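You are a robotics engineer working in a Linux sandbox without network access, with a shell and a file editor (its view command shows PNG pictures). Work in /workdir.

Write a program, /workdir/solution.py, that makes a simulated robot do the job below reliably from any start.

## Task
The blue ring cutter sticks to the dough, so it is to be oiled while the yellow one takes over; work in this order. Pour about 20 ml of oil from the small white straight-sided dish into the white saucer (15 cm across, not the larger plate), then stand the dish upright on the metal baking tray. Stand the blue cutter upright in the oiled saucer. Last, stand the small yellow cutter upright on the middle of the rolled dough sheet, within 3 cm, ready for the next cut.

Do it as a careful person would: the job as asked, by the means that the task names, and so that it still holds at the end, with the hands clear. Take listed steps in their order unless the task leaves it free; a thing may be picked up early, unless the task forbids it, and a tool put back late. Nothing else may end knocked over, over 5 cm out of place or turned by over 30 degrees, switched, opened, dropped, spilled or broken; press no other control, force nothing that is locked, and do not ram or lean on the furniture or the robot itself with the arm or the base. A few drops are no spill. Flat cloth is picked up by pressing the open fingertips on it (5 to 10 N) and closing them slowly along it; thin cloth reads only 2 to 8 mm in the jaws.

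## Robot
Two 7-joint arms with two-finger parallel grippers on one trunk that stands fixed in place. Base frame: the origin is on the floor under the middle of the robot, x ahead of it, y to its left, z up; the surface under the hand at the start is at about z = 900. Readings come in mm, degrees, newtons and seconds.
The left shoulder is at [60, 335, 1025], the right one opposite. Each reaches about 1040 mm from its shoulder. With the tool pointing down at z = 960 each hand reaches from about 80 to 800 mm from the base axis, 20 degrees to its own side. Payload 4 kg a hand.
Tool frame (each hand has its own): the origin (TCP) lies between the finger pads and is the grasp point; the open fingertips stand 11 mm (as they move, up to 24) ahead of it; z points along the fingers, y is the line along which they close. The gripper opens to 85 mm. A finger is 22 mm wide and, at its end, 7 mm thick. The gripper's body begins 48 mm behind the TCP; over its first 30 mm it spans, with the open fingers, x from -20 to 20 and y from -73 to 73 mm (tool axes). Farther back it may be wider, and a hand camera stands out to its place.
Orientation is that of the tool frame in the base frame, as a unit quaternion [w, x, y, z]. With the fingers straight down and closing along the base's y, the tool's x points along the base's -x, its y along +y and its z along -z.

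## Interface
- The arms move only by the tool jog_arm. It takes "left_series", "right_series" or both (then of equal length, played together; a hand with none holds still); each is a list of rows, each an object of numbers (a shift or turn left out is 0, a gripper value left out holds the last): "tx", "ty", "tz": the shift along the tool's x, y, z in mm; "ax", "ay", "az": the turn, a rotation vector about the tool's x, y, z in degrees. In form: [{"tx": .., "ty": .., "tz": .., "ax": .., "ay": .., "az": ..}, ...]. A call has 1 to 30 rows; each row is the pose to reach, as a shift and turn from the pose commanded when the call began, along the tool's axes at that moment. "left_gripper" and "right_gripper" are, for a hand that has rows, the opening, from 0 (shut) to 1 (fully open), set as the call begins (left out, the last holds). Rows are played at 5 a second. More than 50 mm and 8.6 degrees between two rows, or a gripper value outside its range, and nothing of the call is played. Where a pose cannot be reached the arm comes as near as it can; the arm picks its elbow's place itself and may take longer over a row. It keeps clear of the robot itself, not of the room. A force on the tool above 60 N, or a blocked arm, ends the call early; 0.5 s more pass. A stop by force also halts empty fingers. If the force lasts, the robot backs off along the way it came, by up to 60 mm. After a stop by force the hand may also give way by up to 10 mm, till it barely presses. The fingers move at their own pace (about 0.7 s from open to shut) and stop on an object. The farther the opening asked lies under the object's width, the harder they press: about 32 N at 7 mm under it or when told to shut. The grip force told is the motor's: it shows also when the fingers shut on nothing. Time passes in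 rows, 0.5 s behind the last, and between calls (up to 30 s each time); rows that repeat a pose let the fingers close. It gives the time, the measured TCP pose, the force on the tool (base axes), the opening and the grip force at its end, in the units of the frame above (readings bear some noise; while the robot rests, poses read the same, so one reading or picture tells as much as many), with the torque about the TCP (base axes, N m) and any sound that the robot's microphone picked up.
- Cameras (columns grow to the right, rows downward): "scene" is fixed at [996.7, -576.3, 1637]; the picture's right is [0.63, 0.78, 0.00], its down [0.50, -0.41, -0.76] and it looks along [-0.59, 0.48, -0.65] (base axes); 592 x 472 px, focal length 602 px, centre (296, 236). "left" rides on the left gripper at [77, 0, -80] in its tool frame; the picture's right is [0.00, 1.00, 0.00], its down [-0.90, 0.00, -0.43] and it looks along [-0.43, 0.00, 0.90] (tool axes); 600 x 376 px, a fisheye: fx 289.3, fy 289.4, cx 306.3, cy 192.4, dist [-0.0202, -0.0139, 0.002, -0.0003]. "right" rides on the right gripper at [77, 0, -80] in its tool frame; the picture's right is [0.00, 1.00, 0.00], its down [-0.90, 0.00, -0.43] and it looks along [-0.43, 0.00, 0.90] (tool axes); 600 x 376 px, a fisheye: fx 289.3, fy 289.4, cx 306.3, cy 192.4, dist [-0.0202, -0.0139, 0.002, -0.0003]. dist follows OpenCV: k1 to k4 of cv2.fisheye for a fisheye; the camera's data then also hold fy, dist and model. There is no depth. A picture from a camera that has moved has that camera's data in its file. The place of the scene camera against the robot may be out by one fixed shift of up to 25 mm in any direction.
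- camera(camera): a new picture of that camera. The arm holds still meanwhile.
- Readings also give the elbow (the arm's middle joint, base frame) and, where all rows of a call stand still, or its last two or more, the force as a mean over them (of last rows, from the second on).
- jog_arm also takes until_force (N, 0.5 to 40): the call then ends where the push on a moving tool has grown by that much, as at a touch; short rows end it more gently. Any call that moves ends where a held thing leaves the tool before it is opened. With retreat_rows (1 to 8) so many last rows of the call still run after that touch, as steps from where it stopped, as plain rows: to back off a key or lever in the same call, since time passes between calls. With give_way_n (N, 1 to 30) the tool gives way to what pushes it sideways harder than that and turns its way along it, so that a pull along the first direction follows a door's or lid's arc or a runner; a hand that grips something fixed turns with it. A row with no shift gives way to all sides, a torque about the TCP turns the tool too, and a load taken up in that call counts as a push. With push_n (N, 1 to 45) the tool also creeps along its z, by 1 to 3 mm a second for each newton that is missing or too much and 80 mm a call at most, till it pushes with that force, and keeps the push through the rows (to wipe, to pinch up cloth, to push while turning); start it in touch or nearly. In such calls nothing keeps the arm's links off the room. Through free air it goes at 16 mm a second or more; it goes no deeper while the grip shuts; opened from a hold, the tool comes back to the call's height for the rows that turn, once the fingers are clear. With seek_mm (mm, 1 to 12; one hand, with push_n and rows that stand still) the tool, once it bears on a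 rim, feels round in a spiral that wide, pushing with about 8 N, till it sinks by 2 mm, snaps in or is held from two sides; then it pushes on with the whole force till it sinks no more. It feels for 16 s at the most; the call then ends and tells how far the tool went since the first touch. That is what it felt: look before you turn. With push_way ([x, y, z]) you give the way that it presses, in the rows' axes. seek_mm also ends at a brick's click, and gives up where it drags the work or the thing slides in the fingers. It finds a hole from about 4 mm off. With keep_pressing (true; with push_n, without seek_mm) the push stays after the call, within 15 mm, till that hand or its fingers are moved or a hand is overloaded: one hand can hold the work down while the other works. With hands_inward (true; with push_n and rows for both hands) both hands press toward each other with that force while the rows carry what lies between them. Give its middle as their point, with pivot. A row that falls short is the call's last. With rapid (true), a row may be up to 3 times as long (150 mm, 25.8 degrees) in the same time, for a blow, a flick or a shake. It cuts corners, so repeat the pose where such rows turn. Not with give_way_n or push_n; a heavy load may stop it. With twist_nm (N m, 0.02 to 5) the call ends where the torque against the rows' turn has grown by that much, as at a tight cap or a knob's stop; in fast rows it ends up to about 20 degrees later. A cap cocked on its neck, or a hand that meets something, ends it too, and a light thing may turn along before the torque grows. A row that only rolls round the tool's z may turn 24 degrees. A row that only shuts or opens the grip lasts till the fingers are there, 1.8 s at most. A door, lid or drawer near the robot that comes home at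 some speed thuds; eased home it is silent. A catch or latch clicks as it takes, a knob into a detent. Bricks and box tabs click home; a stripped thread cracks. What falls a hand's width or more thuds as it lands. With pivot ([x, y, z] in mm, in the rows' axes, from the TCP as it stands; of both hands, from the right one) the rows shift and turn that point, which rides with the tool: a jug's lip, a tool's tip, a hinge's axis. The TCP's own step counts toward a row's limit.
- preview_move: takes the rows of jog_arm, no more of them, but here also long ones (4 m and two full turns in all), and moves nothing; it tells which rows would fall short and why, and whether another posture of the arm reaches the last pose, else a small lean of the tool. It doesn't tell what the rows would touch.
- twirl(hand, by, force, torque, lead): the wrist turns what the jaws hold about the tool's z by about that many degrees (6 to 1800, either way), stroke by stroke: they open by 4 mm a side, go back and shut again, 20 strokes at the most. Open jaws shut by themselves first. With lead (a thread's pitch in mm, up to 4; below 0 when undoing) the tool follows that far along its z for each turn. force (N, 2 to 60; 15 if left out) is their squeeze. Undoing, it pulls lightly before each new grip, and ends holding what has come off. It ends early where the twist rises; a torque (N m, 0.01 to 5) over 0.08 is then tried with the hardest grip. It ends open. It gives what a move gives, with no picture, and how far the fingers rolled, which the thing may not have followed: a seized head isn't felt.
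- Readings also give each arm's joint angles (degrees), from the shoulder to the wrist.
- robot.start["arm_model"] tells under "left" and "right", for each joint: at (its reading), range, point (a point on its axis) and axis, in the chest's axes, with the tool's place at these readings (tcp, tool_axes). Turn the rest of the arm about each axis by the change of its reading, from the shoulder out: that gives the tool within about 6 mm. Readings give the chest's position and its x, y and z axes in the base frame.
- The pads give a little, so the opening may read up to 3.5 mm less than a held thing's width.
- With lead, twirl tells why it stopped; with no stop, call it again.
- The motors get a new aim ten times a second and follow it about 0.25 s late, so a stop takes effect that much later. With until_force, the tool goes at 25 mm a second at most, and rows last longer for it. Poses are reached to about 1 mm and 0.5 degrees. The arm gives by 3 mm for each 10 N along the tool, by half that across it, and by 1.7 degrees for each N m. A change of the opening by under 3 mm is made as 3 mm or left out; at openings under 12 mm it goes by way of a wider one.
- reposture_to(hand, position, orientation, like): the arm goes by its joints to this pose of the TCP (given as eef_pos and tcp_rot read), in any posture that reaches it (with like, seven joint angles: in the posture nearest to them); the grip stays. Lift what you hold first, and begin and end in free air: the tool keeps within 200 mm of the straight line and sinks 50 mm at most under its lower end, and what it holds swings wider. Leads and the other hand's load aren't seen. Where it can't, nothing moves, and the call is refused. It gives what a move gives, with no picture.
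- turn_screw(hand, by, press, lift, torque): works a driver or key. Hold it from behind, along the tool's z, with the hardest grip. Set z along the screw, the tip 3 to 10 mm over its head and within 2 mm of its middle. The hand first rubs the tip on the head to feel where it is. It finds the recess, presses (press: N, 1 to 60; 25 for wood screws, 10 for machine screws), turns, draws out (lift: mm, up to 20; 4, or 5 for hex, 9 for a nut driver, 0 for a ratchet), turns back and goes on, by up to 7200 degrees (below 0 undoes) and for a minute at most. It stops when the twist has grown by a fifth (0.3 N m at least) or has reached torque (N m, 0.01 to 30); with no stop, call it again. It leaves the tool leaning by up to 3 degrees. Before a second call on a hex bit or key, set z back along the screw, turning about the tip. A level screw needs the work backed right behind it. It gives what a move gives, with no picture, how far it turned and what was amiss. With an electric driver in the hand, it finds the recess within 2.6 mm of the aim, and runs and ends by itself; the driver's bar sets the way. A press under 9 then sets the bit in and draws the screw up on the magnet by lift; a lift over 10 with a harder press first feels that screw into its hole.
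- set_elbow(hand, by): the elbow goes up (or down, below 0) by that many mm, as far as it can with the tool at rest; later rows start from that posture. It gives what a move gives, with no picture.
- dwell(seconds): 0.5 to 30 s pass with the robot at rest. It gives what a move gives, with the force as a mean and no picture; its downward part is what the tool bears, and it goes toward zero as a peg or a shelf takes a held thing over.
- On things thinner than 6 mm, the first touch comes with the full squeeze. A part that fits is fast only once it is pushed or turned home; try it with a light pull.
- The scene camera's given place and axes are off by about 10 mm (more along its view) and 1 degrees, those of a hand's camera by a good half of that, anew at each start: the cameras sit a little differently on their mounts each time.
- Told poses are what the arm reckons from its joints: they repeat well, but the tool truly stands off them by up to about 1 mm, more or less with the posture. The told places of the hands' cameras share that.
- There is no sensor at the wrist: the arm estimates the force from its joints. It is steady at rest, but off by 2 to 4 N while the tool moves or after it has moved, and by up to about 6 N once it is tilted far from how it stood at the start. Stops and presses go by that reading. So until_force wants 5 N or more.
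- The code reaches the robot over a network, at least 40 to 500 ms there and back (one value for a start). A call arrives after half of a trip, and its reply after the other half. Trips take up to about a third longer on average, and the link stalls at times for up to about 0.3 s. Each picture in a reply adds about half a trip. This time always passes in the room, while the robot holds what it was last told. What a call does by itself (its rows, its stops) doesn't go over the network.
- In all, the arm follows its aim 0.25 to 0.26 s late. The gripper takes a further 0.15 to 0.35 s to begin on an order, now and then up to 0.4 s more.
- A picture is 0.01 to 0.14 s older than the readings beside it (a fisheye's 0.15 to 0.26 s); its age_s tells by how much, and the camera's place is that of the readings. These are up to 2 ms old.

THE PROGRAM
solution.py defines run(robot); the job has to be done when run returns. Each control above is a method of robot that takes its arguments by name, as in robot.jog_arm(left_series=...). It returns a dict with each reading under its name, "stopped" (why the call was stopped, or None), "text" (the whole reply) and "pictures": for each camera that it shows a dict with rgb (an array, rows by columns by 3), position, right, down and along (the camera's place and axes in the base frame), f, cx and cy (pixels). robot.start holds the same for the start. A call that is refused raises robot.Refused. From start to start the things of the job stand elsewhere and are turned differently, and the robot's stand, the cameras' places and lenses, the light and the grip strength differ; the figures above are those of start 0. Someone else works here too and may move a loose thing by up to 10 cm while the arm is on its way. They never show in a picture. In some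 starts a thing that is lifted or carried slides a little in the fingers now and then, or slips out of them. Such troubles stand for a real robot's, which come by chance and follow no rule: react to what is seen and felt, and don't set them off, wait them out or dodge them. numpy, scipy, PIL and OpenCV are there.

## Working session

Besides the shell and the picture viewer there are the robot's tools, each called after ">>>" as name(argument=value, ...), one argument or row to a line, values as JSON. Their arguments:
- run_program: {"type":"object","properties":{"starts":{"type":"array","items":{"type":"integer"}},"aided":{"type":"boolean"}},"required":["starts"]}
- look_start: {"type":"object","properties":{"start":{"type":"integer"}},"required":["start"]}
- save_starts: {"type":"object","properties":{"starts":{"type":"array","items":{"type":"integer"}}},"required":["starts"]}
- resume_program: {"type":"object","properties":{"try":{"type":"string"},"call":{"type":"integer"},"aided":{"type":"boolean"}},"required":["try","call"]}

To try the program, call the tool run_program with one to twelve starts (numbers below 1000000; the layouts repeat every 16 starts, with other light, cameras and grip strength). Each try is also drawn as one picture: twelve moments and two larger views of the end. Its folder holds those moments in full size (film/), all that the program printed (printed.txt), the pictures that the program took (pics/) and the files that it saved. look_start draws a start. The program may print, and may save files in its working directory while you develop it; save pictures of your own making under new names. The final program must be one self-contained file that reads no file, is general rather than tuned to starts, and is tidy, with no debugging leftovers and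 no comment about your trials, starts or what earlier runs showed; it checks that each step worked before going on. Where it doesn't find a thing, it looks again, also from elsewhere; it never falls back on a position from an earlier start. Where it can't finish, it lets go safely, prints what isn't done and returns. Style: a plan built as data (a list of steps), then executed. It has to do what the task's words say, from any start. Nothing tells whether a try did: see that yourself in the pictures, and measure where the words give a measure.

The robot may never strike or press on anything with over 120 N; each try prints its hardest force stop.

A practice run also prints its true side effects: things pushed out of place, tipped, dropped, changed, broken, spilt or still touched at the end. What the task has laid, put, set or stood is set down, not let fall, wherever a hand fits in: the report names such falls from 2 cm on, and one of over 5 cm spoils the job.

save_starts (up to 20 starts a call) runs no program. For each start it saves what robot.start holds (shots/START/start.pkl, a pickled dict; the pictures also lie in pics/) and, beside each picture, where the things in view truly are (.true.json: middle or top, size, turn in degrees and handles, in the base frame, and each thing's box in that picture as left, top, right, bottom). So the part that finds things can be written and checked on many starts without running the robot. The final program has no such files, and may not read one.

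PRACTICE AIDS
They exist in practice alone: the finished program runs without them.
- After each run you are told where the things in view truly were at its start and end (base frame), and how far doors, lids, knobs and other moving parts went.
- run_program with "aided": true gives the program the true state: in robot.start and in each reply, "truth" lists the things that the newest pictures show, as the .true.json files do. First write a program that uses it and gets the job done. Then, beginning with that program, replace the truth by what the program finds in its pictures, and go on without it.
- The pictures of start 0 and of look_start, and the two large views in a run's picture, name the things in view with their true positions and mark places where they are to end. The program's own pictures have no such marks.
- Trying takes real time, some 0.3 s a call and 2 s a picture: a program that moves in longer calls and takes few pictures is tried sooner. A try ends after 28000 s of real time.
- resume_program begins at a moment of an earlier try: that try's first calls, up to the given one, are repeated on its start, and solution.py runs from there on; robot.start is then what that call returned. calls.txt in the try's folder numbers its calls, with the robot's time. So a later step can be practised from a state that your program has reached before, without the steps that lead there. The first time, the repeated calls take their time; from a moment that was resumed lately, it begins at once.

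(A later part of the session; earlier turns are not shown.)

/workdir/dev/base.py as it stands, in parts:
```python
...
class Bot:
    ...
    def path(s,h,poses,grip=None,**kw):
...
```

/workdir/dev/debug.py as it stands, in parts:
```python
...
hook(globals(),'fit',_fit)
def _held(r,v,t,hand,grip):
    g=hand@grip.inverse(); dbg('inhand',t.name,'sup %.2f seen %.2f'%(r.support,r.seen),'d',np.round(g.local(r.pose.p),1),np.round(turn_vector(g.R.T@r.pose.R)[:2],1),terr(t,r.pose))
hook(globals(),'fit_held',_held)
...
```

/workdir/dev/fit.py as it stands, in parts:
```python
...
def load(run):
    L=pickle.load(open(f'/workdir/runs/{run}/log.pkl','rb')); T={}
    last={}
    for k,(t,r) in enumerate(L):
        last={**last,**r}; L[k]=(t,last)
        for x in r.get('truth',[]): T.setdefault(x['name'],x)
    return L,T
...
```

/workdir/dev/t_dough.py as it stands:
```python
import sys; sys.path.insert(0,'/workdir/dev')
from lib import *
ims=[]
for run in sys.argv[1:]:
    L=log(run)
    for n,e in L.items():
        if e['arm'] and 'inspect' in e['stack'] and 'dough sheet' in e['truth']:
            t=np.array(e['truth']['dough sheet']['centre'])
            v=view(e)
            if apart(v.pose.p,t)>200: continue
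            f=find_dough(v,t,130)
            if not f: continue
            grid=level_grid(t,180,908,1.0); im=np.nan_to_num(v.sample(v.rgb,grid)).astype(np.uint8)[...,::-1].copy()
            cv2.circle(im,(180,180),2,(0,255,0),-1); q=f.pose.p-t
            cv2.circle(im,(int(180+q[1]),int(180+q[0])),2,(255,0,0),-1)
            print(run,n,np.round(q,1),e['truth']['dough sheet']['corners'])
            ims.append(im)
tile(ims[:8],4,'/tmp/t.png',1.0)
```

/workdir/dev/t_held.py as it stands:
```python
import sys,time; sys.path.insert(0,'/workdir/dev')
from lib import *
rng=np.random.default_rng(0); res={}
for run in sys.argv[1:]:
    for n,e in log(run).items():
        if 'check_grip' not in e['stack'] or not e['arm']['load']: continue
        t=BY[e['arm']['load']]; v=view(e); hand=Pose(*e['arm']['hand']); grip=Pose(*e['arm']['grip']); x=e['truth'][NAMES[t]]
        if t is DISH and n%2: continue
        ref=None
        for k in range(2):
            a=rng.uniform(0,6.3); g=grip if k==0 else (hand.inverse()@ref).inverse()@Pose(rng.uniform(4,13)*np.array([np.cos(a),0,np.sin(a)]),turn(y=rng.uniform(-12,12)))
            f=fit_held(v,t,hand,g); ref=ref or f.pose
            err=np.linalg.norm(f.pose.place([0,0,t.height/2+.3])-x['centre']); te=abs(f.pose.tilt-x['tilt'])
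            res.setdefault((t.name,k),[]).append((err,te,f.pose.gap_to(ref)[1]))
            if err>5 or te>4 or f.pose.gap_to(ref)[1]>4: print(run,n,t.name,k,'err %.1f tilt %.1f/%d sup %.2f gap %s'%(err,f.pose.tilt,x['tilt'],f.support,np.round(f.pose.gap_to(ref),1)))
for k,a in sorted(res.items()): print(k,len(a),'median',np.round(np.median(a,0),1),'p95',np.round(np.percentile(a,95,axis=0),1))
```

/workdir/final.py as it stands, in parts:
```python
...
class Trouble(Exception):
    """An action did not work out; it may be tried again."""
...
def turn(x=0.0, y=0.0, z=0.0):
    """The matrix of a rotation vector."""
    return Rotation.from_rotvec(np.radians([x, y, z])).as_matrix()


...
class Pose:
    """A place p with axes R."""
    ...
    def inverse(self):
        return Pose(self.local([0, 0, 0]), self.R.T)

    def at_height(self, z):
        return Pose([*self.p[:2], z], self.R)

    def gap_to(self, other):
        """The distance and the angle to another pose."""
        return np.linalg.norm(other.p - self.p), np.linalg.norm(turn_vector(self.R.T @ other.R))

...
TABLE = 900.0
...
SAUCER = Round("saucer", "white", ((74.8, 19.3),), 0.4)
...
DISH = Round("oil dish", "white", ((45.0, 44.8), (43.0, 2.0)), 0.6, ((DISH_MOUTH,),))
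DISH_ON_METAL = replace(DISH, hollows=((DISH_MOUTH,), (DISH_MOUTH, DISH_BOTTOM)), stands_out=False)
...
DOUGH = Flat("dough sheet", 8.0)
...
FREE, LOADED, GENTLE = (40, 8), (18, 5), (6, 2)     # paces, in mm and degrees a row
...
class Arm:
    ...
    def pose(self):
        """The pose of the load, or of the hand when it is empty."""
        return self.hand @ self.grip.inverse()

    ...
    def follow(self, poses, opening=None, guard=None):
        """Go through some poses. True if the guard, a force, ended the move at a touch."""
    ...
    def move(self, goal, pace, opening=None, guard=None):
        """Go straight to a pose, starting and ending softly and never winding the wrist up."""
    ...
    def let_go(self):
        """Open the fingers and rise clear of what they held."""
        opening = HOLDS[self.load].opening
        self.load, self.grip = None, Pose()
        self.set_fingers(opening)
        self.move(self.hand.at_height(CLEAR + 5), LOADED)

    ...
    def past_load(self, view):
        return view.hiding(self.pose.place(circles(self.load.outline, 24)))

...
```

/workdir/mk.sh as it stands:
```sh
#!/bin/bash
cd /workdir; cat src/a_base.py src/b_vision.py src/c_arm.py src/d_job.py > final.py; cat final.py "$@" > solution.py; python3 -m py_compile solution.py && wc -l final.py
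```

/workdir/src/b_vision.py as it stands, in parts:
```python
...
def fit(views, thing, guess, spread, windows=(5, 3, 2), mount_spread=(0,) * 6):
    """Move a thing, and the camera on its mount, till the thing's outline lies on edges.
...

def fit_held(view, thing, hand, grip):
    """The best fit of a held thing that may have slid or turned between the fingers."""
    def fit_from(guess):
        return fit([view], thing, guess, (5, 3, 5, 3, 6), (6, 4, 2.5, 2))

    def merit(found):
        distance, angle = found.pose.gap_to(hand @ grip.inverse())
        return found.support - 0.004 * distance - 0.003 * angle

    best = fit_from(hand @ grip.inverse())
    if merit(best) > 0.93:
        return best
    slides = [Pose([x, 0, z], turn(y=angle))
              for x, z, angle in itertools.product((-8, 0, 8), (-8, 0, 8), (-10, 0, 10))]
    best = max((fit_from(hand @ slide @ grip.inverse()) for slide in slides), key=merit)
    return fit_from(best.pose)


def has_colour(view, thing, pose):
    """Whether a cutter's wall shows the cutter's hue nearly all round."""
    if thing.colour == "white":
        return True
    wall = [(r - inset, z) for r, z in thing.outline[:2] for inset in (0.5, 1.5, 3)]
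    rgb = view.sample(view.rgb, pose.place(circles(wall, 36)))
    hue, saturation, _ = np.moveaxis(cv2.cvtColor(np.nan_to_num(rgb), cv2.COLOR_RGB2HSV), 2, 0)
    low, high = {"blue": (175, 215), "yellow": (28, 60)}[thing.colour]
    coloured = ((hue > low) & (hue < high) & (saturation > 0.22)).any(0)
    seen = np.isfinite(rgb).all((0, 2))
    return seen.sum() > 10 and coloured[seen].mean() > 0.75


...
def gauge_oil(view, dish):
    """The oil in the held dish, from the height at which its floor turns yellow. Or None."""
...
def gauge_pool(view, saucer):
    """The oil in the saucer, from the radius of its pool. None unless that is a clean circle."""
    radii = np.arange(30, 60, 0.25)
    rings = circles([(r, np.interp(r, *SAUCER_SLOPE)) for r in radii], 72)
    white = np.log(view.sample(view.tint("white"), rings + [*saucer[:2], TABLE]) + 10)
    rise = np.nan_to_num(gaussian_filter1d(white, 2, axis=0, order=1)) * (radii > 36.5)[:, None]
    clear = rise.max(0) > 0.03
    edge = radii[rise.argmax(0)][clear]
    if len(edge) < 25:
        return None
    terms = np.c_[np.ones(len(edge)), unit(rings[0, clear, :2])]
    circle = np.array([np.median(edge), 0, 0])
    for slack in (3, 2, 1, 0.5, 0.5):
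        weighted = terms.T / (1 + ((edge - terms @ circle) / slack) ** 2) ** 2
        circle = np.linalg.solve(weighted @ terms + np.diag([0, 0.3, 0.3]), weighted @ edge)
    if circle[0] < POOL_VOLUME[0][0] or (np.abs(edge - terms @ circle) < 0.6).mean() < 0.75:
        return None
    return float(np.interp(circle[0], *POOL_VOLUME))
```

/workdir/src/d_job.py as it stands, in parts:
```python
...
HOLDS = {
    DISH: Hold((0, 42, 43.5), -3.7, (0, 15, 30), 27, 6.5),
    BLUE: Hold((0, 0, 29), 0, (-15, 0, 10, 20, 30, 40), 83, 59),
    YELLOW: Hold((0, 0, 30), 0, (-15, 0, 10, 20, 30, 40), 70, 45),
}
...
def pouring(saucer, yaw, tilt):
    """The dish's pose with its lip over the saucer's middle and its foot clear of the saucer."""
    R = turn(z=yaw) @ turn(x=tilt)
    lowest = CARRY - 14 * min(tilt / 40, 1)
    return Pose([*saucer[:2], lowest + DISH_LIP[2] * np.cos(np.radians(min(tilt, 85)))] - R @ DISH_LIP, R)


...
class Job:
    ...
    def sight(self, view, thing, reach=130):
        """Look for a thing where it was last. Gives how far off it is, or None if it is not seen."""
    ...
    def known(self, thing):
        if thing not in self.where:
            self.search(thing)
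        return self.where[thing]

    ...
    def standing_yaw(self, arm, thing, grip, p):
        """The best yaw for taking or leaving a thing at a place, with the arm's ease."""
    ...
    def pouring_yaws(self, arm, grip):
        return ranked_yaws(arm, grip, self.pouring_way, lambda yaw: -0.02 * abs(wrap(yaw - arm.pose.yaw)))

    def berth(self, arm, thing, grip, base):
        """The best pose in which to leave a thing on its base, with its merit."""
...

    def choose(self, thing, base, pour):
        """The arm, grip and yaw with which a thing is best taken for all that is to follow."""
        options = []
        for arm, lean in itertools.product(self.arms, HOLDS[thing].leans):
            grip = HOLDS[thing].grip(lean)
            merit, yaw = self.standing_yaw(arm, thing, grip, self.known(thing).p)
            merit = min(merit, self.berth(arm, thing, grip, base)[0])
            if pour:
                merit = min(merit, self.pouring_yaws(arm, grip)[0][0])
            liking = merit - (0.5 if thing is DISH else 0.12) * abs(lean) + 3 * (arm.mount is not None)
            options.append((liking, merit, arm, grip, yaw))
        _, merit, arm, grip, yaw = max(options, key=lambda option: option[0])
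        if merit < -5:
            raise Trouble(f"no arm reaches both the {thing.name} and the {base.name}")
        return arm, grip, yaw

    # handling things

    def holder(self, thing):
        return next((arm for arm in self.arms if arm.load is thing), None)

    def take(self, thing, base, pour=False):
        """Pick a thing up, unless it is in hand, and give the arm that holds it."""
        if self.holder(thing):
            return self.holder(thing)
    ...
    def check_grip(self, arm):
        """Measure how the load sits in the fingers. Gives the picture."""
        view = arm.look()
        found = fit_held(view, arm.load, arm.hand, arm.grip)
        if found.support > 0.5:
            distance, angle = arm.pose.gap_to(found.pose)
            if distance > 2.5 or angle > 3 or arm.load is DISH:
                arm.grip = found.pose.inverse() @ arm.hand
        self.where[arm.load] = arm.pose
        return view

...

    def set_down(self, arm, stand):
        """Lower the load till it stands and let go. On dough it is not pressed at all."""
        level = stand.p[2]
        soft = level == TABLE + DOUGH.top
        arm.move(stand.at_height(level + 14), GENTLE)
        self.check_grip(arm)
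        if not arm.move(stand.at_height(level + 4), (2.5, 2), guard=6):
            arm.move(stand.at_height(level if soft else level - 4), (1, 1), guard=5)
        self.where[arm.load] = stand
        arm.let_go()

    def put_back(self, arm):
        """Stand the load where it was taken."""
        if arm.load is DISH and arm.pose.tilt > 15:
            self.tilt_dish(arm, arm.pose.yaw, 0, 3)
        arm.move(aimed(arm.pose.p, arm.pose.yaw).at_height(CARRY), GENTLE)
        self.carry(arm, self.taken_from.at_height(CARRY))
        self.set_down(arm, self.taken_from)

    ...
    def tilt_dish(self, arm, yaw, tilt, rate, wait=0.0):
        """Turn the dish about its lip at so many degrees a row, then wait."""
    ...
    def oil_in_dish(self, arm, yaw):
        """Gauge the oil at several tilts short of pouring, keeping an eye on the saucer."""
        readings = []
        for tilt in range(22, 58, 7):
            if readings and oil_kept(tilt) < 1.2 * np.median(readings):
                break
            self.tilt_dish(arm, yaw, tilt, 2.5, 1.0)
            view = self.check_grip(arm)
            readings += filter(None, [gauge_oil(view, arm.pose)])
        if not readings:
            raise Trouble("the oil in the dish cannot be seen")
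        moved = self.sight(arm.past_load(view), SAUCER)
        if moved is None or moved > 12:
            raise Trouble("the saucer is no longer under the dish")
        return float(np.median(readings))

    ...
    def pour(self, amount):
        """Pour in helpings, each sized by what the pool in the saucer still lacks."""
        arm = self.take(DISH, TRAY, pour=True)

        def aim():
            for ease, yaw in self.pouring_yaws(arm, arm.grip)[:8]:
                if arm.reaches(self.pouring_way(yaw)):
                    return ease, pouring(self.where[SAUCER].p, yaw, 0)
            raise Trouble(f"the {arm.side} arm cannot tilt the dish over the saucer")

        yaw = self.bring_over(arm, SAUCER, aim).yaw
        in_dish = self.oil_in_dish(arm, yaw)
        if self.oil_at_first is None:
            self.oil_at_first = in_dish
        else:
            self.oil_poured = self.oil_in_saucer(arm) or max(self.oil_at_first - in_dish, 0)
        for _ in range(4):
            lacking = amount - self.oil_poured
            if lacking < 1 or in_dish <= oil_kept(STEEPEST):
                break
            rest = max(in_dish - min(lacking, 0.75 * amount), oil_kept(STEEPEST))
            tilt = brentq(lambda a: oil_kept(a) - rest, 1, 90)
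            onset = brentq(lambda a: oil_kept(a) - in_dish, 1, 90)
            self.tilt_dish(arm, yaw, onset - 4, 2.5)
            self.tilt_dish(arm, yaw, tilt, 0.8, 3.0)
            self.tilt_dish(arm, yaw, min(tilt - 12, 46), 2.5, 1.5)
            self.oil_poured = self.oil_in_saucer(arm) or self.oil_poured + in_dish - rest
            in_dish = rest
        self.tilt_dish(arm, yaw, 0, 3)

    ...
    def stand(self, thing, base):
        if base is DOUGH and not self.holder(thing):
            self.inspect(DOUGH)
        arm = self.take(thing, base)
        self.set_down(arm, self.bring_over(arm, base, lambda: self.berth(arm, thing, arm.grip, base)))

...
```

View /tmp/t.png

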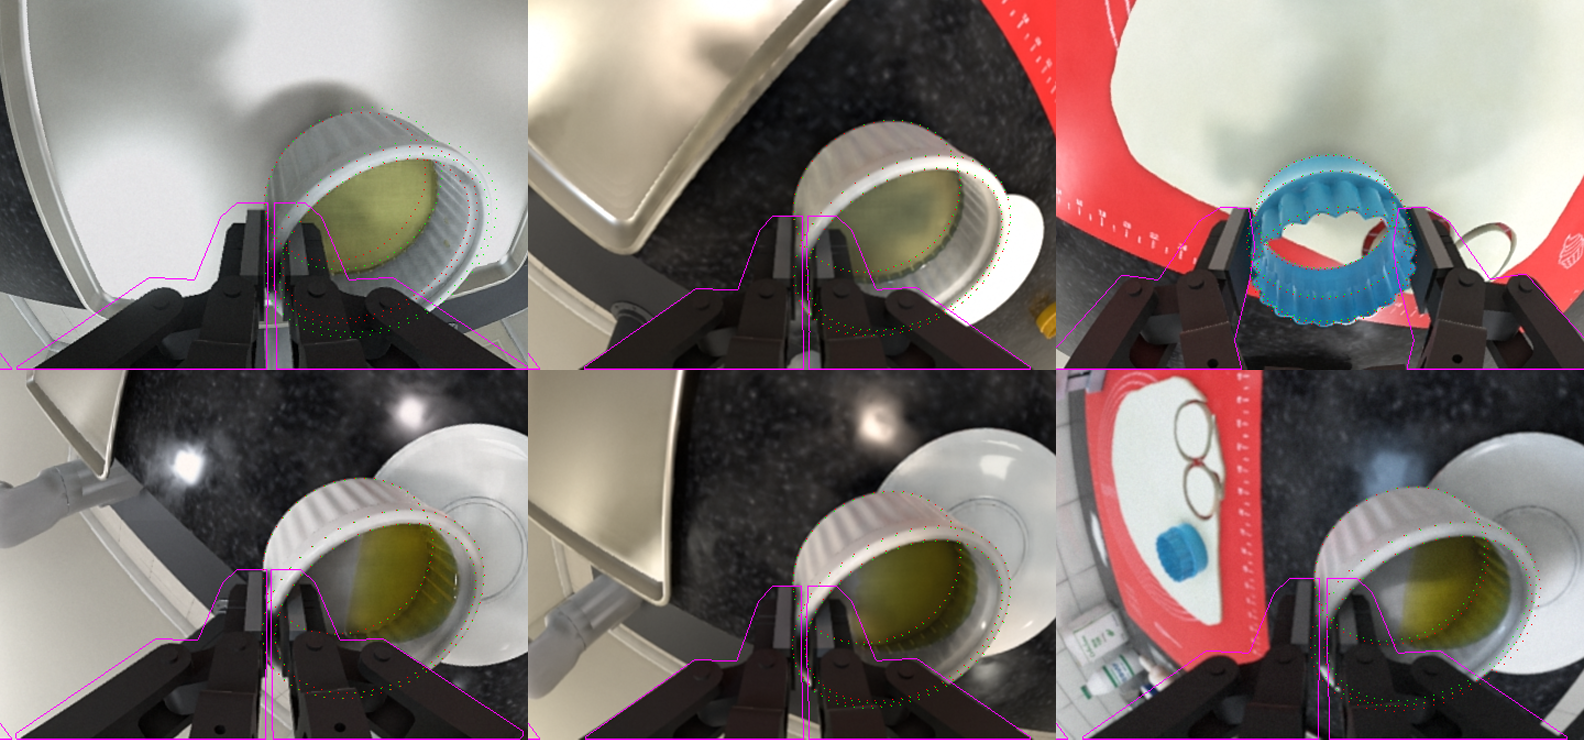

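```bash
cd /workdir; python3 - <<'E'
import sys; sys.path.insert(0,'dev'); from sub import sub
sub('src/b_vision.py',
(('def fit_held(','def has_colour('),'''def fit_held(view, looks, hand, grip):
    """The best fit of a held thing that may have slid or turned between the fingers."""
    def fit_from(look, guess):
        return fit([view], look, guess, (5, 3, 5, 3, 6), (6, 4, 2.5, 2)), look

    def merit(option):
        distance, angle = option[0].pose.gap_to(hand @ grip.inverse())
        return option[0].support - 0.004 * distance - 0.003 * angle

    best = max((fit_from(look, hand @ grip.inverse()) for look in looks), key=merit)
    if merit(best) > 0.93:
        return best[0]
    guesses = [hand @ Pose([x, 0, z], turn(y=angle)) @ grip.inverse()
               for x, z, angle in itertools.product((-8, 0, 8), (-8, 0, 8), (-10, 0, 10))]
    found, look = max((fit_from(look, guess) for look in looks for guess in guesses), key=merit)
    return fit_from(look, found.pose)[0]


'''))
sub('src/d_job.py',
('''        found = fit_held(view, arm.load, arm.hand, arm.grip)
''','''        looks = [DISH, DISH_ON_METAL] if arm.load is DISH and arm.pose.tilt < 15 else [arm.load]
        found = fit_held(view, looks, arm.hand, arm.grip)
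'''),
(('    def choose(self','    # handling things'),'''    def choose(self, thing, base, pour):
        """The arm, grip and yaw with which a thing is best taken for all that is to follow."""
        p = self.known(thing).p
        options = []
        for arm, lean in itertools.product(self.arms, HOLDS[thing].leans):
            grip = HOLDS[thing].grip(lean)
            taking, yaw = self.standing_yaw(arm, thing, grip, p)
            leaving = self.berth(arm, thing, grip, base)[0]
            needed = min(taking, self.pouring_yaws(arm, grip)[0][0] if pour else leaving)
            liking = (min(needed, max(leaving, 0)) + 3 * (arm.mount is not None)
                      - (0.5 if thing is DISH else 0.12) * abs(lean)
                      - 0.02 * max(0, arm.mirror * p[1] - 150))
            options.append(((needed > 0, needed > -5, liking), arm, grip, yaw))
        (_, feasible, _), arm, grip, yaw = max(options, key=lambda option: option[0])
        if not feasible:
            raise Trouble(f"no arm can take the {thing.name} where it has to go")
        return arm, grip, yaw

'''),
(('    def set_down(self','    def put_back(self'),'''    def set_down(self, arm, stand):
        """Lower the load till it stands and let go. On dough it is not pressed at all."""
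        level = stand.p[2]
        lowest = level + 2 if level == TABLE + DOUGH.top else level - 4
        for height, pace in ((level + 14, GENTLE), (level + 5, (2.5, 2))):
            touched = arm.move(stand.at_height(height), pace, guard=7)
            self.check_grip(arm)
            if touched and arm.pose.p[2] > level + 12:
                raise Trouble(f"something is in the {arm.load.name}'s way")
        arm.move(stand.at_height(lowest), (1, 1), guard=5)
        self.where[arm.load] = stand
        arm.let_go()

'''),
('''        moved = self.sight(arm.past_load(view), SAUCER)
        if moved is None or moved > 12:
            raise Trouble("the saucer is no longer under the dish")
        return float''','''        return float'''),
('''        """Gauge the oil at several tilts short of pouring, keeping an eye on the saucer."""''','''        """Gauge the oil at several tilts short of pouring."""'''),
('''            view = self.check_grip(arm)
            readings += filter(None, [gauge_oil(view, arm.pose)])''','''            readings += filter(None, [gauge_oil(self.check_grip(arm), arm.pose)])'''),
('''            self.tilt_dish(arm, yaw, onset - 4, 2.5)
''','''            moved = self.sight(arm.past_load(self.check_grip(arm)), SAUCER)
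            if moved is None or moved > 12:
                raise Trouble("the saucer is no longer under the dish")
            self.tilt_dish(arm, yaw, onset - 4, 2.5)
'''),
)
sub('dev/debug.py',("def _held(r,v,t,hand,grip):\n    g=","def _held(r,v,t,hand,grip):\n    t=t[0]; g="))
sub('dev/t_held.py',("f=fit_held(v,t,hand,g)","f=fit_held(v,[DISH,DISH_ON_METAL] if t is DISH and (hand@g.inverse()).tilt<15 else [t],hand,g)"))
E
python3 dev/t_held.py 015_start{0,5}; python3 dev/t_dough.py 015_start9 015_start6 | cut -c1-40 | head -20; ./mk.sh dev/debug.py
```

```text
015_start5 14 oil dish 1 err 13.2 tilt 24.9/22 sup 0.68 gap [11.6  3.4]
015_start5 31 blue cutter 1 err 9.4 tilt 6.5/0 sup 0.83 gap [9.  6.1]
('blue cutter', 0) 8 median [2.8 0.4 0. ] p95 [3.7 1.5 0. ]
('blue cutter', 1) 8 median [3.2 0.4 0.8] p95 [7.5 4.8 4.5]
('oil dish', 0) 12 median [2.3 0.3 0. ] p95 [3.2 2.3 0. ]
('oil dish', 1) 12 median [2.7 0.4 0.4] p95 [8.3 3.4 2. ]
('yellow cutter', 0) 8 median [2.1 1.4 0. ] p95 [2.8 2.  0. ]
('yellow cutter', 1) 8 median [2.1 1.4 0.2] p95 [2.8 2.  0.4]
015_start9 40 [ 3.9  4.4 -4. ] [[944.0, 
015_start9 48 [ 4.4  2.5 -4. ] [[944.0, 
015_start9 51 [ 4.7  1.6 -4. ] [[944.0, 
015_start9 52 [ 4.3  1.8 -4. ] [[944.0, 
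015_start6 34 [ 3.8  3.7 -4. ] [[894.0, 
015_start6 42 [ 3.6  3.4 -4. ] [[895.0, 
015_start6 43 [ 2.3  0.6 -4. ] [[895.0, 
015_start6 45 [ 3.5  3.3 -4. ] [[895.0, 
015_start6 46 [ 3.6  3.2 -4. ] [[895.0, 
015_start6 48 [-10.1  12.1  -4. ] [[895.
015_start6 49 [ 3.7  2.2 -4. ] [[895.0, 
015_start6 51 [ 3.8  3.2 -4. ] [[895.0, 
015_start6 52 [ 3.4  2.9 -4. ] [[895.0, 
015_start6 54 [-11.  13.  -4.] [[895.0, 
015_start6 55 [ 4.3  1.9 -4. ] [[895.0, 
015_start6 57 [ 3.6  3.3 -4. ] [[895.0, 
015_start6 58 [ 3.5  3.2 -4. ] [[895.0, 
015_start6 60 [-10.6  12.7  -4. ] [[895.
015_start6 61 [ 3.6  3.4 -4. ] [[895.0, 
015_start6 69 [ 3.2  3.1 -4. ] [[895.0, 
1263 final.py
```

```bash
cd /workdir; python3 - <<'E'
import sys; sys.path.insert(0,'dev'); from sub import sub
sub('src/b_vision.py',('''    guesses = [hand @ Pose([x, 0, z], turn(y=angle)) @ grip.inverse()
               for x, z, angle in itertools.product((-8, 0, 8), (-8, 0, 8), (-10, 0, 10))]
''','''    shifts = (-12, -6, 0, 6, 12)
    guesses = [hand @ Pose([x, 0, z], turn(y=angle)) @ grip.inverse()
               for x, z, angle in itertools.product(shifts, shifts, (-9, 0, 9)) if np.hypot(x, z) < 14]
'''))
sub('src/d_job.py',
(('    def set_down(self','    def put_back(self'),'''    def set_down(self, arm, stand):
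        """Lower the load till it stands and let go. On dough it is not pressed at all."""
        level = stand.p[2]
        lowest = 2 if level == TABLE + DOUGH.top else -4
        for height, pace, guard in ((14, GENTLE, 9), (5, (2.5, 2), 6), (lowest, (1, 1), 5)):
            touched = arm.move(stand.at_height(level + height), pace, guard=guard)
            self.check_grip(arm)
            if touched:
                break
        if arm.pose.p[2] > level + 12:
            raise Trouble(f"the {arm.load.name} did not come down on its base")
        self.where[arm.load] = stand
        arm.let_go()

'''))
E
time python3 dev/t_held.py 015_start{0,5}; ./mk.sh dev/debug.py
```

```text
015_start5 14 oil dish 1 err 13.3 tilt 24.8/22 sup 0.71 gap [11.7  3.5]
015_start5 30 blue cutter 1 err 9.1 tilt 5.3/1 sup 0.83 gap [8.8 6.3]
015_start5 31 blue cutter 1 err 9.4 tilt 6.5/0 sup 0.83 gap [9.  6.1]
('blue cutter', 0) 8 median [2.8 0.4 0. ] p95 [3.7 1.5 0. ]
('blue cutter', 1) 8 median [3.5 0.5 1.2] p95 [9.3 5.8 6.3]
('oil dish', 0) 12 median [2.4 0.3 0. ] p95 [3.2 2.3 0. ]
('oil dish', 1) 12 median [2.5 0.5 0.4] p95 [8.1 3.1 2. ]
('yellow cutter', 0) 8 median [2.1 1.4 0. ] p95 [2.8 2.  0. ]
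('yellow cutter', 1) 8 median [2.1 1.4 0.2] p95 [2.8 2.  0.4]
1265 final.py
real	0m58.533s
user	0m57.426s
sys	0m0.191s
```

>>> run_program(
  starts=[12,13,14,15,17,22,23,24,26,34,21,25],
  aided=true,
)

```text
start 12: the program ran to its end; ended at 271 s after 114 calls; force stops 0; side effects: oil dish is still touched; picture: runs/016_start12/film.png
truly, at the start (base frame, mm): oil dish middle [540.0, 56.0, 923.0], turned 165.0 degrees; saucer middle [434.0, -100.0, 910.0], turned -98.0 degrees; baking tray middle [505.0, 320.0, 909.0], turned -90.0 degrees; round dough cutter middle [752.0, -82.0, 925.0], turned -83.0 degrees; small dough cutter middle [613.0, -125.0, 917.0], turned 86.0 degrees; dough sheet middle [839.0, -116.0, 904.0]
truly, at the end (base frame, mm): oil dish middle [478.0, -96.0, 962.0], turned 104.0 degrees; saucer middle [434.0, -100.0, 910.0], turned -98.0 degrees; baking tray middle [505.0, 320.0, 909.0], turned -90.0 degrees; round dough cutter middle [752.0, -82.0, 925.0], turned -83.0 degrees; small dough cutter middle [613.0, -125.0, 917.0], turned 86.0 degrees; dough sheet middle [839.0, -116.0, 904.0]; dough scrap middle [702.0, -195.0, 904.0]; dough round middle [724.0, -154.0, 906.0]; dough round middle [734.0, -214.0, 905.0]; silicone baking mat middle [900.0, -100.0, 900.0], its own corners [[649.0, 250.0, 900.0], [648.0, -450.0, 900.0], [1151.0, -450.0, 900.0], [1152.0, 250.0, 900.0]], 99% lying open; large dough cutter middle [710.0, -700.0, 917.0], turned -40.0 degrees
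row 1 steps farther than a row can; nothing moved
row 1 steps farther than a row can; nothing moved
row 1 steps farther than a row can; nothing moved
row 1 steps farther than a row can; nothing moved
ABORTED (practice limit)

start 13: the program ran to its end; ended at 259 s after 123 calls; force stops 0; side effects: none; picture: runs/016_start13/film.png
truly, at the start (base frame, mm): oil dish middle [406.0, -94.0, 923.0], turned -167.0 degrees; saucer middle [571.0, -238.0, 910.0], turned -88.0 degrees; baking tray middle [489.0, 266.0, 909.0], turned 93.0 degrees; round dough cutter middle [752.0, -182.0, 925.0], turned -83.0 degrees; small dough cutter middle [405.0, -277.0, 917.0], turned -103.0 degrees; dough sheet middle [839.0, -216.0, 904.0]
truly, at the end (base frame, mm): oil dish middle [449.0, 218.0, 927.0], turned -91.0 degrees; saucer middle [571.0, -238.0, 910.0], turned -88.0 degrees; baking tray middle [489.0, 266.0, 909.0], turned 93.0 degrees; round dough cutter middle [570.0, -237.0, 923.0], turned -96.0 degrees; small dough cutter middle [842.0, -213.0, 925.0], turned -13.0 degrees; dough sheet middle [839.0, -216.0, 904.0]
truly, parts that move: left table cupboard door turns from 0 (shut) to 108 (open) degrees: 0 at the start, 0 to 0 on the way, 0 at the end; top left chest drawer slides from 0 (shut) to 475 (open) mm: 0 at the start, 0 to 0 on the way, 0 at the end; right table cupboard door turns from 0 (shut) to 108 (open) degrees: 0 at the start, 0 to 0 on the way, 0 at the end
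the saucer holds 21.2 ml of oil
the oil dish stands 59 mm from the baking tray's middle, tilted by 1 degrees
the blue cutter stands 1 mm from the saucer's middle, tilted by 1 degrees
the yellow cutter stands 1 mm from the dough sheet's middle, tilted by 2 degrees

start 14: the program ran to its end; ended at 253 s after 121 calls; force stops 0; side effects: none; picture: runs/016_start14/film.png
truly, at the start (base frame, mm): oil dish middle [432.0, -46.0, 923.0], turned 74.0 degrees; saucer middle [527.0, -247.0, 910.0], turned 90.0 degrees; baking tray middle [505.0, 220.0, 909.0], turned -90.0 degrees; round dough cutter middle [752.0, -182.0, 925.0], turned -83.0 degrees; small dough cutter middle [422.0, -505.0, 917.0], turned -114.0 degrees; dough sheet middle [839.0, -216.0, 904.0]; dough scrap middle [702.0, -295.0, 904.0]; dough round middle [734.0, -314.0, 905.0]; dough round middle [724.0, -254.0, 906.0]; rolling pin middle [880.0, 240.0, 928.0], turned 2.0 degrees
truly, at the end (base frame, mm): oil dish middle [462.0, 177.0, 927.0], turned 110.0 degrees; saucer middle [527.0, -247.0, 910.0], turned 90.0 degrees; baking tray middle [505.0, 220.0, 909.0], turned -90.0 degrees; round dough cutter middle [527.0, -246.0, 923.0], turned -66.0 degrees; small dough cutter middle [841.0, -212.0, 925.0], turned -150.0 degrees; dough sheet middle [839.0, -216.0, 904.0]
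the saucer holds 19.7 ml of oil
the oil dish stands 57 mm from the baking tray's middle, tilted by 1 degrees
the blue cutter stands 2 mm from the saucer's middle, tilted by 1 degrees
the yellow cutter stands 2 mm from the dough sheet's middle, tilted by 2 degrees

start 15: the program ran to its end; ended at 355 s after 140 calls; force stops 0; side effects: none; picture: runs/016_start15/film.png
truly, at the start (base frame, mm): oil dish middle [448.0, -47.0, 923.0], turned -173.0 degrees; saucer middle [491.0, -185.0, 910.0], turned 91.0 degrees; baking tray middle [455.0, 220.0, 909.0], turned -90.0 degrees; round dough cutter middle [702.0, -182.0, 925.0], turned -83.0 degrees; small dough cutter middle [378.0, -462.0, 917.0], turned 175.0 degrees; dough sheet middle [789.0, -216.0, 904.0]; dough scrap middle [652.0, -295.0, 904.0]; dough round middle [674.0, -254.0, 906.0]; dough round middle [684.0, -314.0, 905.0]
truly, at the end (base frame, mm): oil dish middle [450.0, 220.0, 927.0], turned -100.0 degrees; saucer middle [491.0, -185.0, 910.0], turned 91.0 degrees; baking tray middle [455.0, 220.0, 909.0], turned -90.0 degrees; round dough cutter middle [492.0, -184.0, 923.0], turned -78.0 degrees; small dough cutter middle [794.0, -210.0, 925.0], turned 120.0 degrees; dough sheet middle [789.0, -216.0, 904.0]; large dough cutter middle [660.0, -800.0, 917.0], turned -40.0 degrees
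truly, parts that move: left table cupboard door turns from 0 (shut) to 108 (open) degrees: 0 at the start, 0 to 0 on the way, 0 at the end; top left chest drawer slides from 0 (shut) to 475 (open) mm: 0 at the start, 0 to 0 on the way, 0 at the end; second left chest drawer slides from 0 (shut) to 475 (open) mm: 0 at the start, 0 to 0 on the way, 0 at the end; right table cupboard door turns from 0 (shut) to 108 (open) degrees: 0 at the start, 0 to 0 on the way, 0 at the end
the saucer holds 19.7 ml of oil
the oil dish stands 3 mm from the baking tray's middle, tilted by 1 degrees
the blue cutter stands 2 mm from the saucer's middle, tilted by 0 degrees
the yellow cutter slipped in the fingers
the yellow cutter stands 1 mm from the dough sheet's middle, tilted by 1 degrees

start 17: the program ran to its end; ended at 268 s after 124 calls; force stops 0; side effects: none; picture: runs/016_start17/film.png
truly, at the start (base frame, mm): oil dish middle [451.0, 51.0, 923.0], turned -109.0 degrees; saucer middle [527.0, -96.0, 910.0], turned -91.0 degrees; baking tray middle [505.0, 320.0, 909.0], turned -90.0 degrees; round dough cutter middle [752.0, -82.0, 925.0], turned -83.0 degrees; small dough cutter middle [588.0, -433.0, 917.0], turned -120.0 degrees; dough sheet middle [839.0, -116.0, 904.0]; dough scrap middle [702.0, -195.0, 904.0]; dough round middle [724.0, -154.0, 906.0]; dough round middle [734.0, -214.0, 905.0]
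truly, at the end (base frame, mm): oil dish middle [497.0, 326.0, 927.0], turned -76.0 degrees; saucer middle [527.0, -96.0, 910.0], turned -91.0 degrees; baking tray middle [505.0, 320.0, 909.0], turned -90.0 degrees; round dough cutter middle [528.0, -96.0, 923.0], turned -65.0 degrees; small dough cutter middle [843.0, -109.0, 925.0], turned -57.0 degrees; dough sheet middle [839.0, -116.0, 904.0]; large dough cutter middle [710.0, -700.0, 917.0], turned -40.0 degrees
truly, parts that move: left table cupboard door turns from 0 (shut) to 108 (open) degrees: 0 at the start, 0 to 0 on the way, 0 at the end; top left chest drawer slides from 0 (shut) to 475 (open) mm: 0 at the start, 0 to 0 on the way, 0 at the end; second left chest drawer slides from 0 (shut) to 475 (open) mm: 0 at the start, 0 to 0 on the way, 0 at the end
the saucer holds 20.6 ml of oil
the oil dish stands 22 mm from the baking tray's middle, tilted by 1 degrees
the blue cutter stands 1 mm from the saucer's middle, tilted by 1 degrees
the yellow cutter stands 3 mm from the dough sheet's middle, tilted by 2 degrees

start 22: the program ran to its end; ended at 277 s after 122 calls; force stops 0; side effects: none; picture: runs/016_start22/film.png
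truly, at the start (base frame, mm): oil dish middle [518.0, 61.0, 923.0], turned -83.0 degrees; saucer middle [481.0, -93.0, 910.0], turned -89.0 degrees; baking tray middle [455.0, 320.0, 909.0], turned -90.0 degrees; round dough cutter middle [702.0, -82.0, 925.0], turned -83.0 degrees; small dough cutter middle [331.0, -379.0, 917.0], turned 13.0 degrees; dough sheet middle [789.0, -116.0, 904.0]; dough scrap middle [652.0, -195.0, 904.0]; dough round middle [674.0, -154.0, 906.0]; dough round middle [684.0, -214.0, 905.0]
truly, at the end (base frame, mm): oil dish middle [412.0, 228.0, 927.0], turned -33.0 degrees; saucer middle [481.0, -93.0, 910.0], turned -89.0 degrees; baking tray middle [455.0, 320.0, 909.0], turned -90.0 degrees; round dough cutter middle [480.0, -92.0, 923.0], turned -76.0 degrees; small dough cutter middle [793.0, -114.0, 925.0], turned -81.0 degrees; dough sheet middle [789.0, -116.0, 904.0]; large dough cutter middle [660.0, -700.0, 917.0], turned -40.0 degrees; top left chest drawer middle [548.0, 575.0, 780.0], slid to 0.0 (shut 0.0, open 475.0)
truly, parts that move: top left chest drawer slides from 0 (shut) to 475 (open) mm: 0 at the start, 0 to 0 on the way, 0 at the end; right table cupboard door turns from 0 (shut) to 108 (open) degrees: 0 at the start, 0 to 0 on the way, 0 at the end
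the saucer holds 20.4 ml of oil
the oil dish stands 92 mm from the baking tray's middle, tilted by 1 degrees
the blue cutter stands 1 mm from the saucer's middle, tilted by 1 degrees
the yellow cutter stands 2 mm from the dough sheet's middle, tilted by 1 degrees

start 23: the program ran to its end; ended at 252 s after 119 calls; force stops 0; side effects: none; picture: runs/016_start23/film.png
truly, at the start (base frame, mm): oil dish middle [459.0, 12.0, 923.0], turned 89.0 degrees; saucer middle [457.0, -142.0, 910.0], turned 91.0 degrees; baking tray middle [405.0, 270.0, 909.0], turned -90.0 degrees; round dough cutter middle [652.0, -132.0, 925.0], turned -83.0 degrees; small dough cutter middle [473.0, -291.0, 917.0], turned -109.0 degrees; dough sheet middle [739.0, -166.0, 904.0]; dough scrap middle [602.0, -245.0, 904.0]; dough round middle [624.0, -204.0, 906.0]; dough round middle [634.0, -264.0, 905.0]
truly, at the end (base frame, mm): oil dish middle [401.0, 229.0, 927.0], turned 130.0 degrees; saucer middle [457.0, -142.0, 910.0], turned 91.0 degrees; baking tray middle [405.0, 270.0, 909.0], turned -90.0 degrees; round dough cutter middle [457.0, -142.0, 923.0], turned -76.0 degrees; small dough cutter middle [743.0, -161.0, 925.0], turned -40.0 degrees; dough sheet middle [739.0, -166.0, 904.0]; large dough cutter middle [610.0, -750.0, 917.0], turned -40.0 degrees; top left chest drawer middle [498.0, 525.0, 780.0], slid to 0.0 (shut 0.0, open 475.0)
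truly, parts that move: top left chest drawer slides from 0 (shut) to 475 (open) mm: 0 at the start, 0 to 0 on the way, 0 at the end
the saucer holds 19.3 ml of oil
the oil dish stands 37 mm from the baking tray's middle, tilted by 1 degrees
the blue cutter stands 0 mm from the saucer's middle, tilted by 2 degrees
the yellow cutter stands 1 mm from the dough sheet's middle, tilted by 1 degrees

start 24: the program ran to its end; ended at 253 s after 115 calls; force stops 0; side effects: none; picture: runs/016_start24/film.png
truly, at the start (base frame, mm): oil dish middle [480.0, -23.0, 923.0], turned 65.0 degrees; saucer middle [431.0, -249.0, 910.0], turned 134.0 degrees; baking tray middle [411.0, 271.0, 909.0], turned 89.0 degrees; round dough cutter middle [702.0, -182.0, 925.0], turned -83.0 degrees; small dough cutter middle [497.0, -608.0, 917.0], turned -56.0 degrees; dough sheet middle [789.0, -216.0, 904.0]; dough scrap middle [652.0, -295.0, 904.0]; dough round middle [674.0, -254.0, 906.0]; dough round middle [684.0, -314.0, 905.0]
truly, at the end (base frame, mm): oil dish middle [376.0, 227.0, 927.0], turned 97.0 degrees; saucer middle [431.0, -249.0, 910.0], turned 134.0 degrees; baking tray middle [411.0, 271.0, 909.0], turned 89.0 degrees; round dough cutter middle [431.0, -250.0, 923.0], turned -24.0 degrees; small dough cutter middle [793.0, -212.0, 925.0], turned -26.0 degrees; dough sheet middle [789.0, -216.0, 904.0]; large dough cutter middle [660.0, -800.0, 917.0], turned -40.0 degrees
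truly, parts that move: left table cupboard door turns from 0 (shut) to 108 (open) degrees: 0 at the start, 0 to 0 on the way, 0 at the end
the saucer holds 20.2 ml of oil
the oil dish stands 53 mm from the baking tray's middle, tilted by 1 degrees
the blue cutter stands 1 mm from the saucer's middle, tilted by 1 degrees
the yellow cutter stands 0 mm from the dough sheet's middle, tilted by 0 degrees

start 26: the program ran to its end; ended at 308 s after 149 calls; force stops 0; side effects: none; picture: runs/016_start26/film.png
truly, at the start (base frame, mm): oil dish middle [337.0, 34.0, 923.0], turned -5.0 degrees; saucer middle [330.0, -272.0, 910.0], turned 176.0 degrees; baking tray middle [405.0, 320.0, 909.0], turned -90.0 degrees; round dough cutter middle [652.0, -82.0, 925.0], turned -83.0 degrees; small dough cutter middle [465.0, -286.0, 917.0], turned 134.0 degrees; dough sheet middle [739.0, -116.0, 904.0]; dough scrap middle [602.0, -195.0, 904.0]; dough round middle [634.0, -214.0, 905.0]; dough round middle [624.0, -154.0, 906.0]
truly, at the end (base frame, mm): oil dish middle [374.0, 269.0, 927.0], turned 69.0 degrees; saucer middle [330.0, -272.0, 910.0], turned 176.0 degrees; baking tray middle [405.0, 320.0, 909.0], turned -90.0 degrees; round dough cutter middle [329.0, -272.0, 923.0], turned -174.0 degrees; small dough cutter middle [740.0, -112.0, 925.0], turned -154.0 degrees; dough sheet middle [739.0, -116.0, 904.0]; large dough cutter middle [610.0, -700.0, 917.0], turned -40.0 degrees; top left chest drawer middle [498.0, 575.0, 780.0], slid to 0.0 (shut 0.0, open 475.0)
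truly, parts that move: top left chest drawer slides from 0 (shut) to 475 (open) mm: 0 at the start, 0 to 0 on the way, 0 at the end; left table cupboard door turns from 0 (shut) to 108 (open) degrees: 0 at the start, 0 to 0 on the way, 0 at the end; right table cupboard door turns from 0 (shut) to 108 (open) degrees: 0 at the start, 0 to 0 on the way, 0 at the end
row 1 steps farther than a row can; nothing moved
the saucer holds 20.0 ml of oil
the oil dish stands 59 mm from the baking tray's middle, tilted by 1 degrees
the blue cutter stands 2 mm from the saucer's middle, tilted by 0 degrees
the yellow cutter stands 4 mm from the dough sheet's middle, tilted by 0 degrees

start 34: the program ran to its end; ended at 297 s after 135 calls; force stops 0; side effects: none; picture: runs/016_start34/film.png
truly, at the start (base frame, mm): oil dish middle [290.0, 58.0, 923.0], turned -171.0 degrees; saucer middle [360.0, -148.0, 910.0], turned 177.0 degrees; baking tray middle [316.0, 360.0, 909.0], turned -89.0 degrees; round dough cutter middle [602.0, -82.0, 925.0], turned -83.0 degrees; small dough cutter middle [308.0, -438.0, 917.0], turned -128.0 degrees; dough sheet middle [689.0, -116.0, 904.0]; dough scrap middle [552.0, -195.0, 904.0]; dough round middle [584.0, -214.0, 905.0]; dough round middle [574.0, -154.0, 906.0]; rolling pin middle [730.0, 340.0, 928.0], turned 2.0 degrees; silicone baking mat middle [750.0, -100.0, 900.0], its own corners [[499.0, 250.0, 900.0], [498.0, -450.0, 900.0], [1001.0, -450.0, 900.0], [1002.0, 250.0, 900.0]], 99% lying open
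truly, at the end (base frame, mm): oil dish middle [361.0, 272.0, 927.0], turned -117.0 degrees; saucer middle [360.0, -148.0, 910.0], turned 177.0 degrees; baking tray middle [316.0, 360.0, 909.0], turned -89.0 degrees; round dough cutter middle [359.0, -147.0, 923.0], turned -76.0 degrees; small dough cutter middle [693.0, -113.0, 925.0], turned 142.0 degrees; dough sheet middle [689.0, -116.0, 904.0]; large dough cutter middle [560.0, -700.0, 917.0], turned -40.0 degrees
the saucer holds 20.7 ml of oil
the oil dish stands 101 mm from the baking tray's middle, tilted by 0 degrees
the blue cutter stands 1 mm from the saucer's middle, tilted by 1 degrees
the yellow cutter is not between the fingers
the yellow cutter stands 2 mm from the dough sheet's middle, tilted by 0 degrees
the blue cutter stands 1 mm from the saucer's middle, tilted by 0 degrees

start 21: the program ran to its end; ended at 521 s after 228 calls; force stops 0; side effects: cutter small tipped; picture: runs/016_start21/film.png
truly, at the start (base frame, mm): oil dish middle [420.0, 0.0, 923.0], turned -90.0 degrees; saucer middle [421.0, -134.0, 910.0], turned 90.0 degrees; baking tray middle [405.0, 270.0, 909.0], turned -90.0 degrees; round dough cutter middle [652.0, -132.0, 925.0], turned -83.0 degrees; small dough cutter middle [457.0, -393.0, 917.0], turned -97.0 degrees; dough sheet middle [739.0, -166.0, 904.0]; dough scrap middle [602.0, -245.0, 904.0]
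truly, at the end (base frame, mm): oil dish middle [397.0, 228.0, 927.0], turned -47.0 degrees; saucer middle [421.0, -134.0, 910.0], turned 90.0 degrees; baking tray middle [405.0, 270.0, 909.0], turned -90.0 degrees; round dough cutter middle [421.0, -133.0, 923.0], turned -72.0 degrees; small dough cutter middle [516.0, -274.0, 923.0], turned 112.0 degrees; dough sheet middle [739.0, -166.0, 904.0]; large dough cutter middle [610.0, -750.0, 917.0], turned -40.0 degrees; top left chest drawer middle [498.0, 525.0, 780.0], slid to 0.0 (shut 0.0, open 475.0)
truly, parts that move: top left chest drawer slides from 0 (shut) to 475 (open) mm: 0 at the start, 0 to 0 on the way, 0 at the end; left table cupboard door turns from 0 (shut) to 108 (open) degrees: 0 at the start, 0 to 0 on the way, 0 at the end; right table cupboard door turns from 0 (shut) to 108 (open) degrees: 0 at the start, 0 to 0 on the way, 0 at the end
the saucer holds 20.0 ml of oil
the oil dish stands 44 mm from the baking tray's middle, tilted by 1 degrees
the blue cutter stands 2 mm from the saucer's middle, tilted by 1 degrees
the yellow cutter slipped in the fingers
the yellow cutter cannot be seen clearly
the yellow cutter cannot be seen clearly
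ABORTED (practice limit)

start 25: the program ran to its end; ended at 286 s after 131 calls; force stops 0; side effects: none; picture: runs/016_start25/film.png
truly, at the start (base frame, mm): oil dish middle [582.0, 86.0, 923.0], turned -9.0 degrees; saucer middle [443.0, -124.0, 910.0], turned -85.0 degrees; baking tray middle [505.0, 370.0, 909.0], turned -90.0 degrees; round dough cutter middle [752.0, -32.0, 925.0], turned -83.0 degrees; small dough cutter middle [602.0, -417.0, 917.0], turned -87.0 degrees; dough sheet middle [839.0, -66.0, 904.0]
truly, at the end (base frame, mm): oil dish middle [503.0, 370.0, 927.0], turned 20.0 degrees; saucer middle [443.0, -124.0, 910.0], turned -85.0 degrees; baking tray middle [505.0, 370.0, 909.0], turned -90.0 degrees; round dough cutter middle [442.0, -125.0, 923.0], turned -75.0 degrees; small dough cutter middle [842.0, -59.0, 925.0], turned -29.0 degrees; dough sheet middle [839.0, -66.0, 904.0]; large dough cutter middle [710.0, -650.0, 917.0], turned -40.0 degrees
truly, parts that move: top left chest drawer slides from 0 (shut) to 475 (open) mm: 0 at the start, 0 to 0 on the way, 0 at the end; second left chest drawer slides from 0 (shut) to 475 (open) mm: 0 at the start, 0 to 0 on the way, 0 at the end
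the saucer holds 19.5 ml of oil
the oil dish stands 3 mm from the baking tray's middle, tilted by 0 degrees
the blue cutter stands 1 mm from the saucer's middle, tilted by 1 degrees
the yellow cutter stands 2 mm from the dough sheet's middle, tilted by 2 degrees
```

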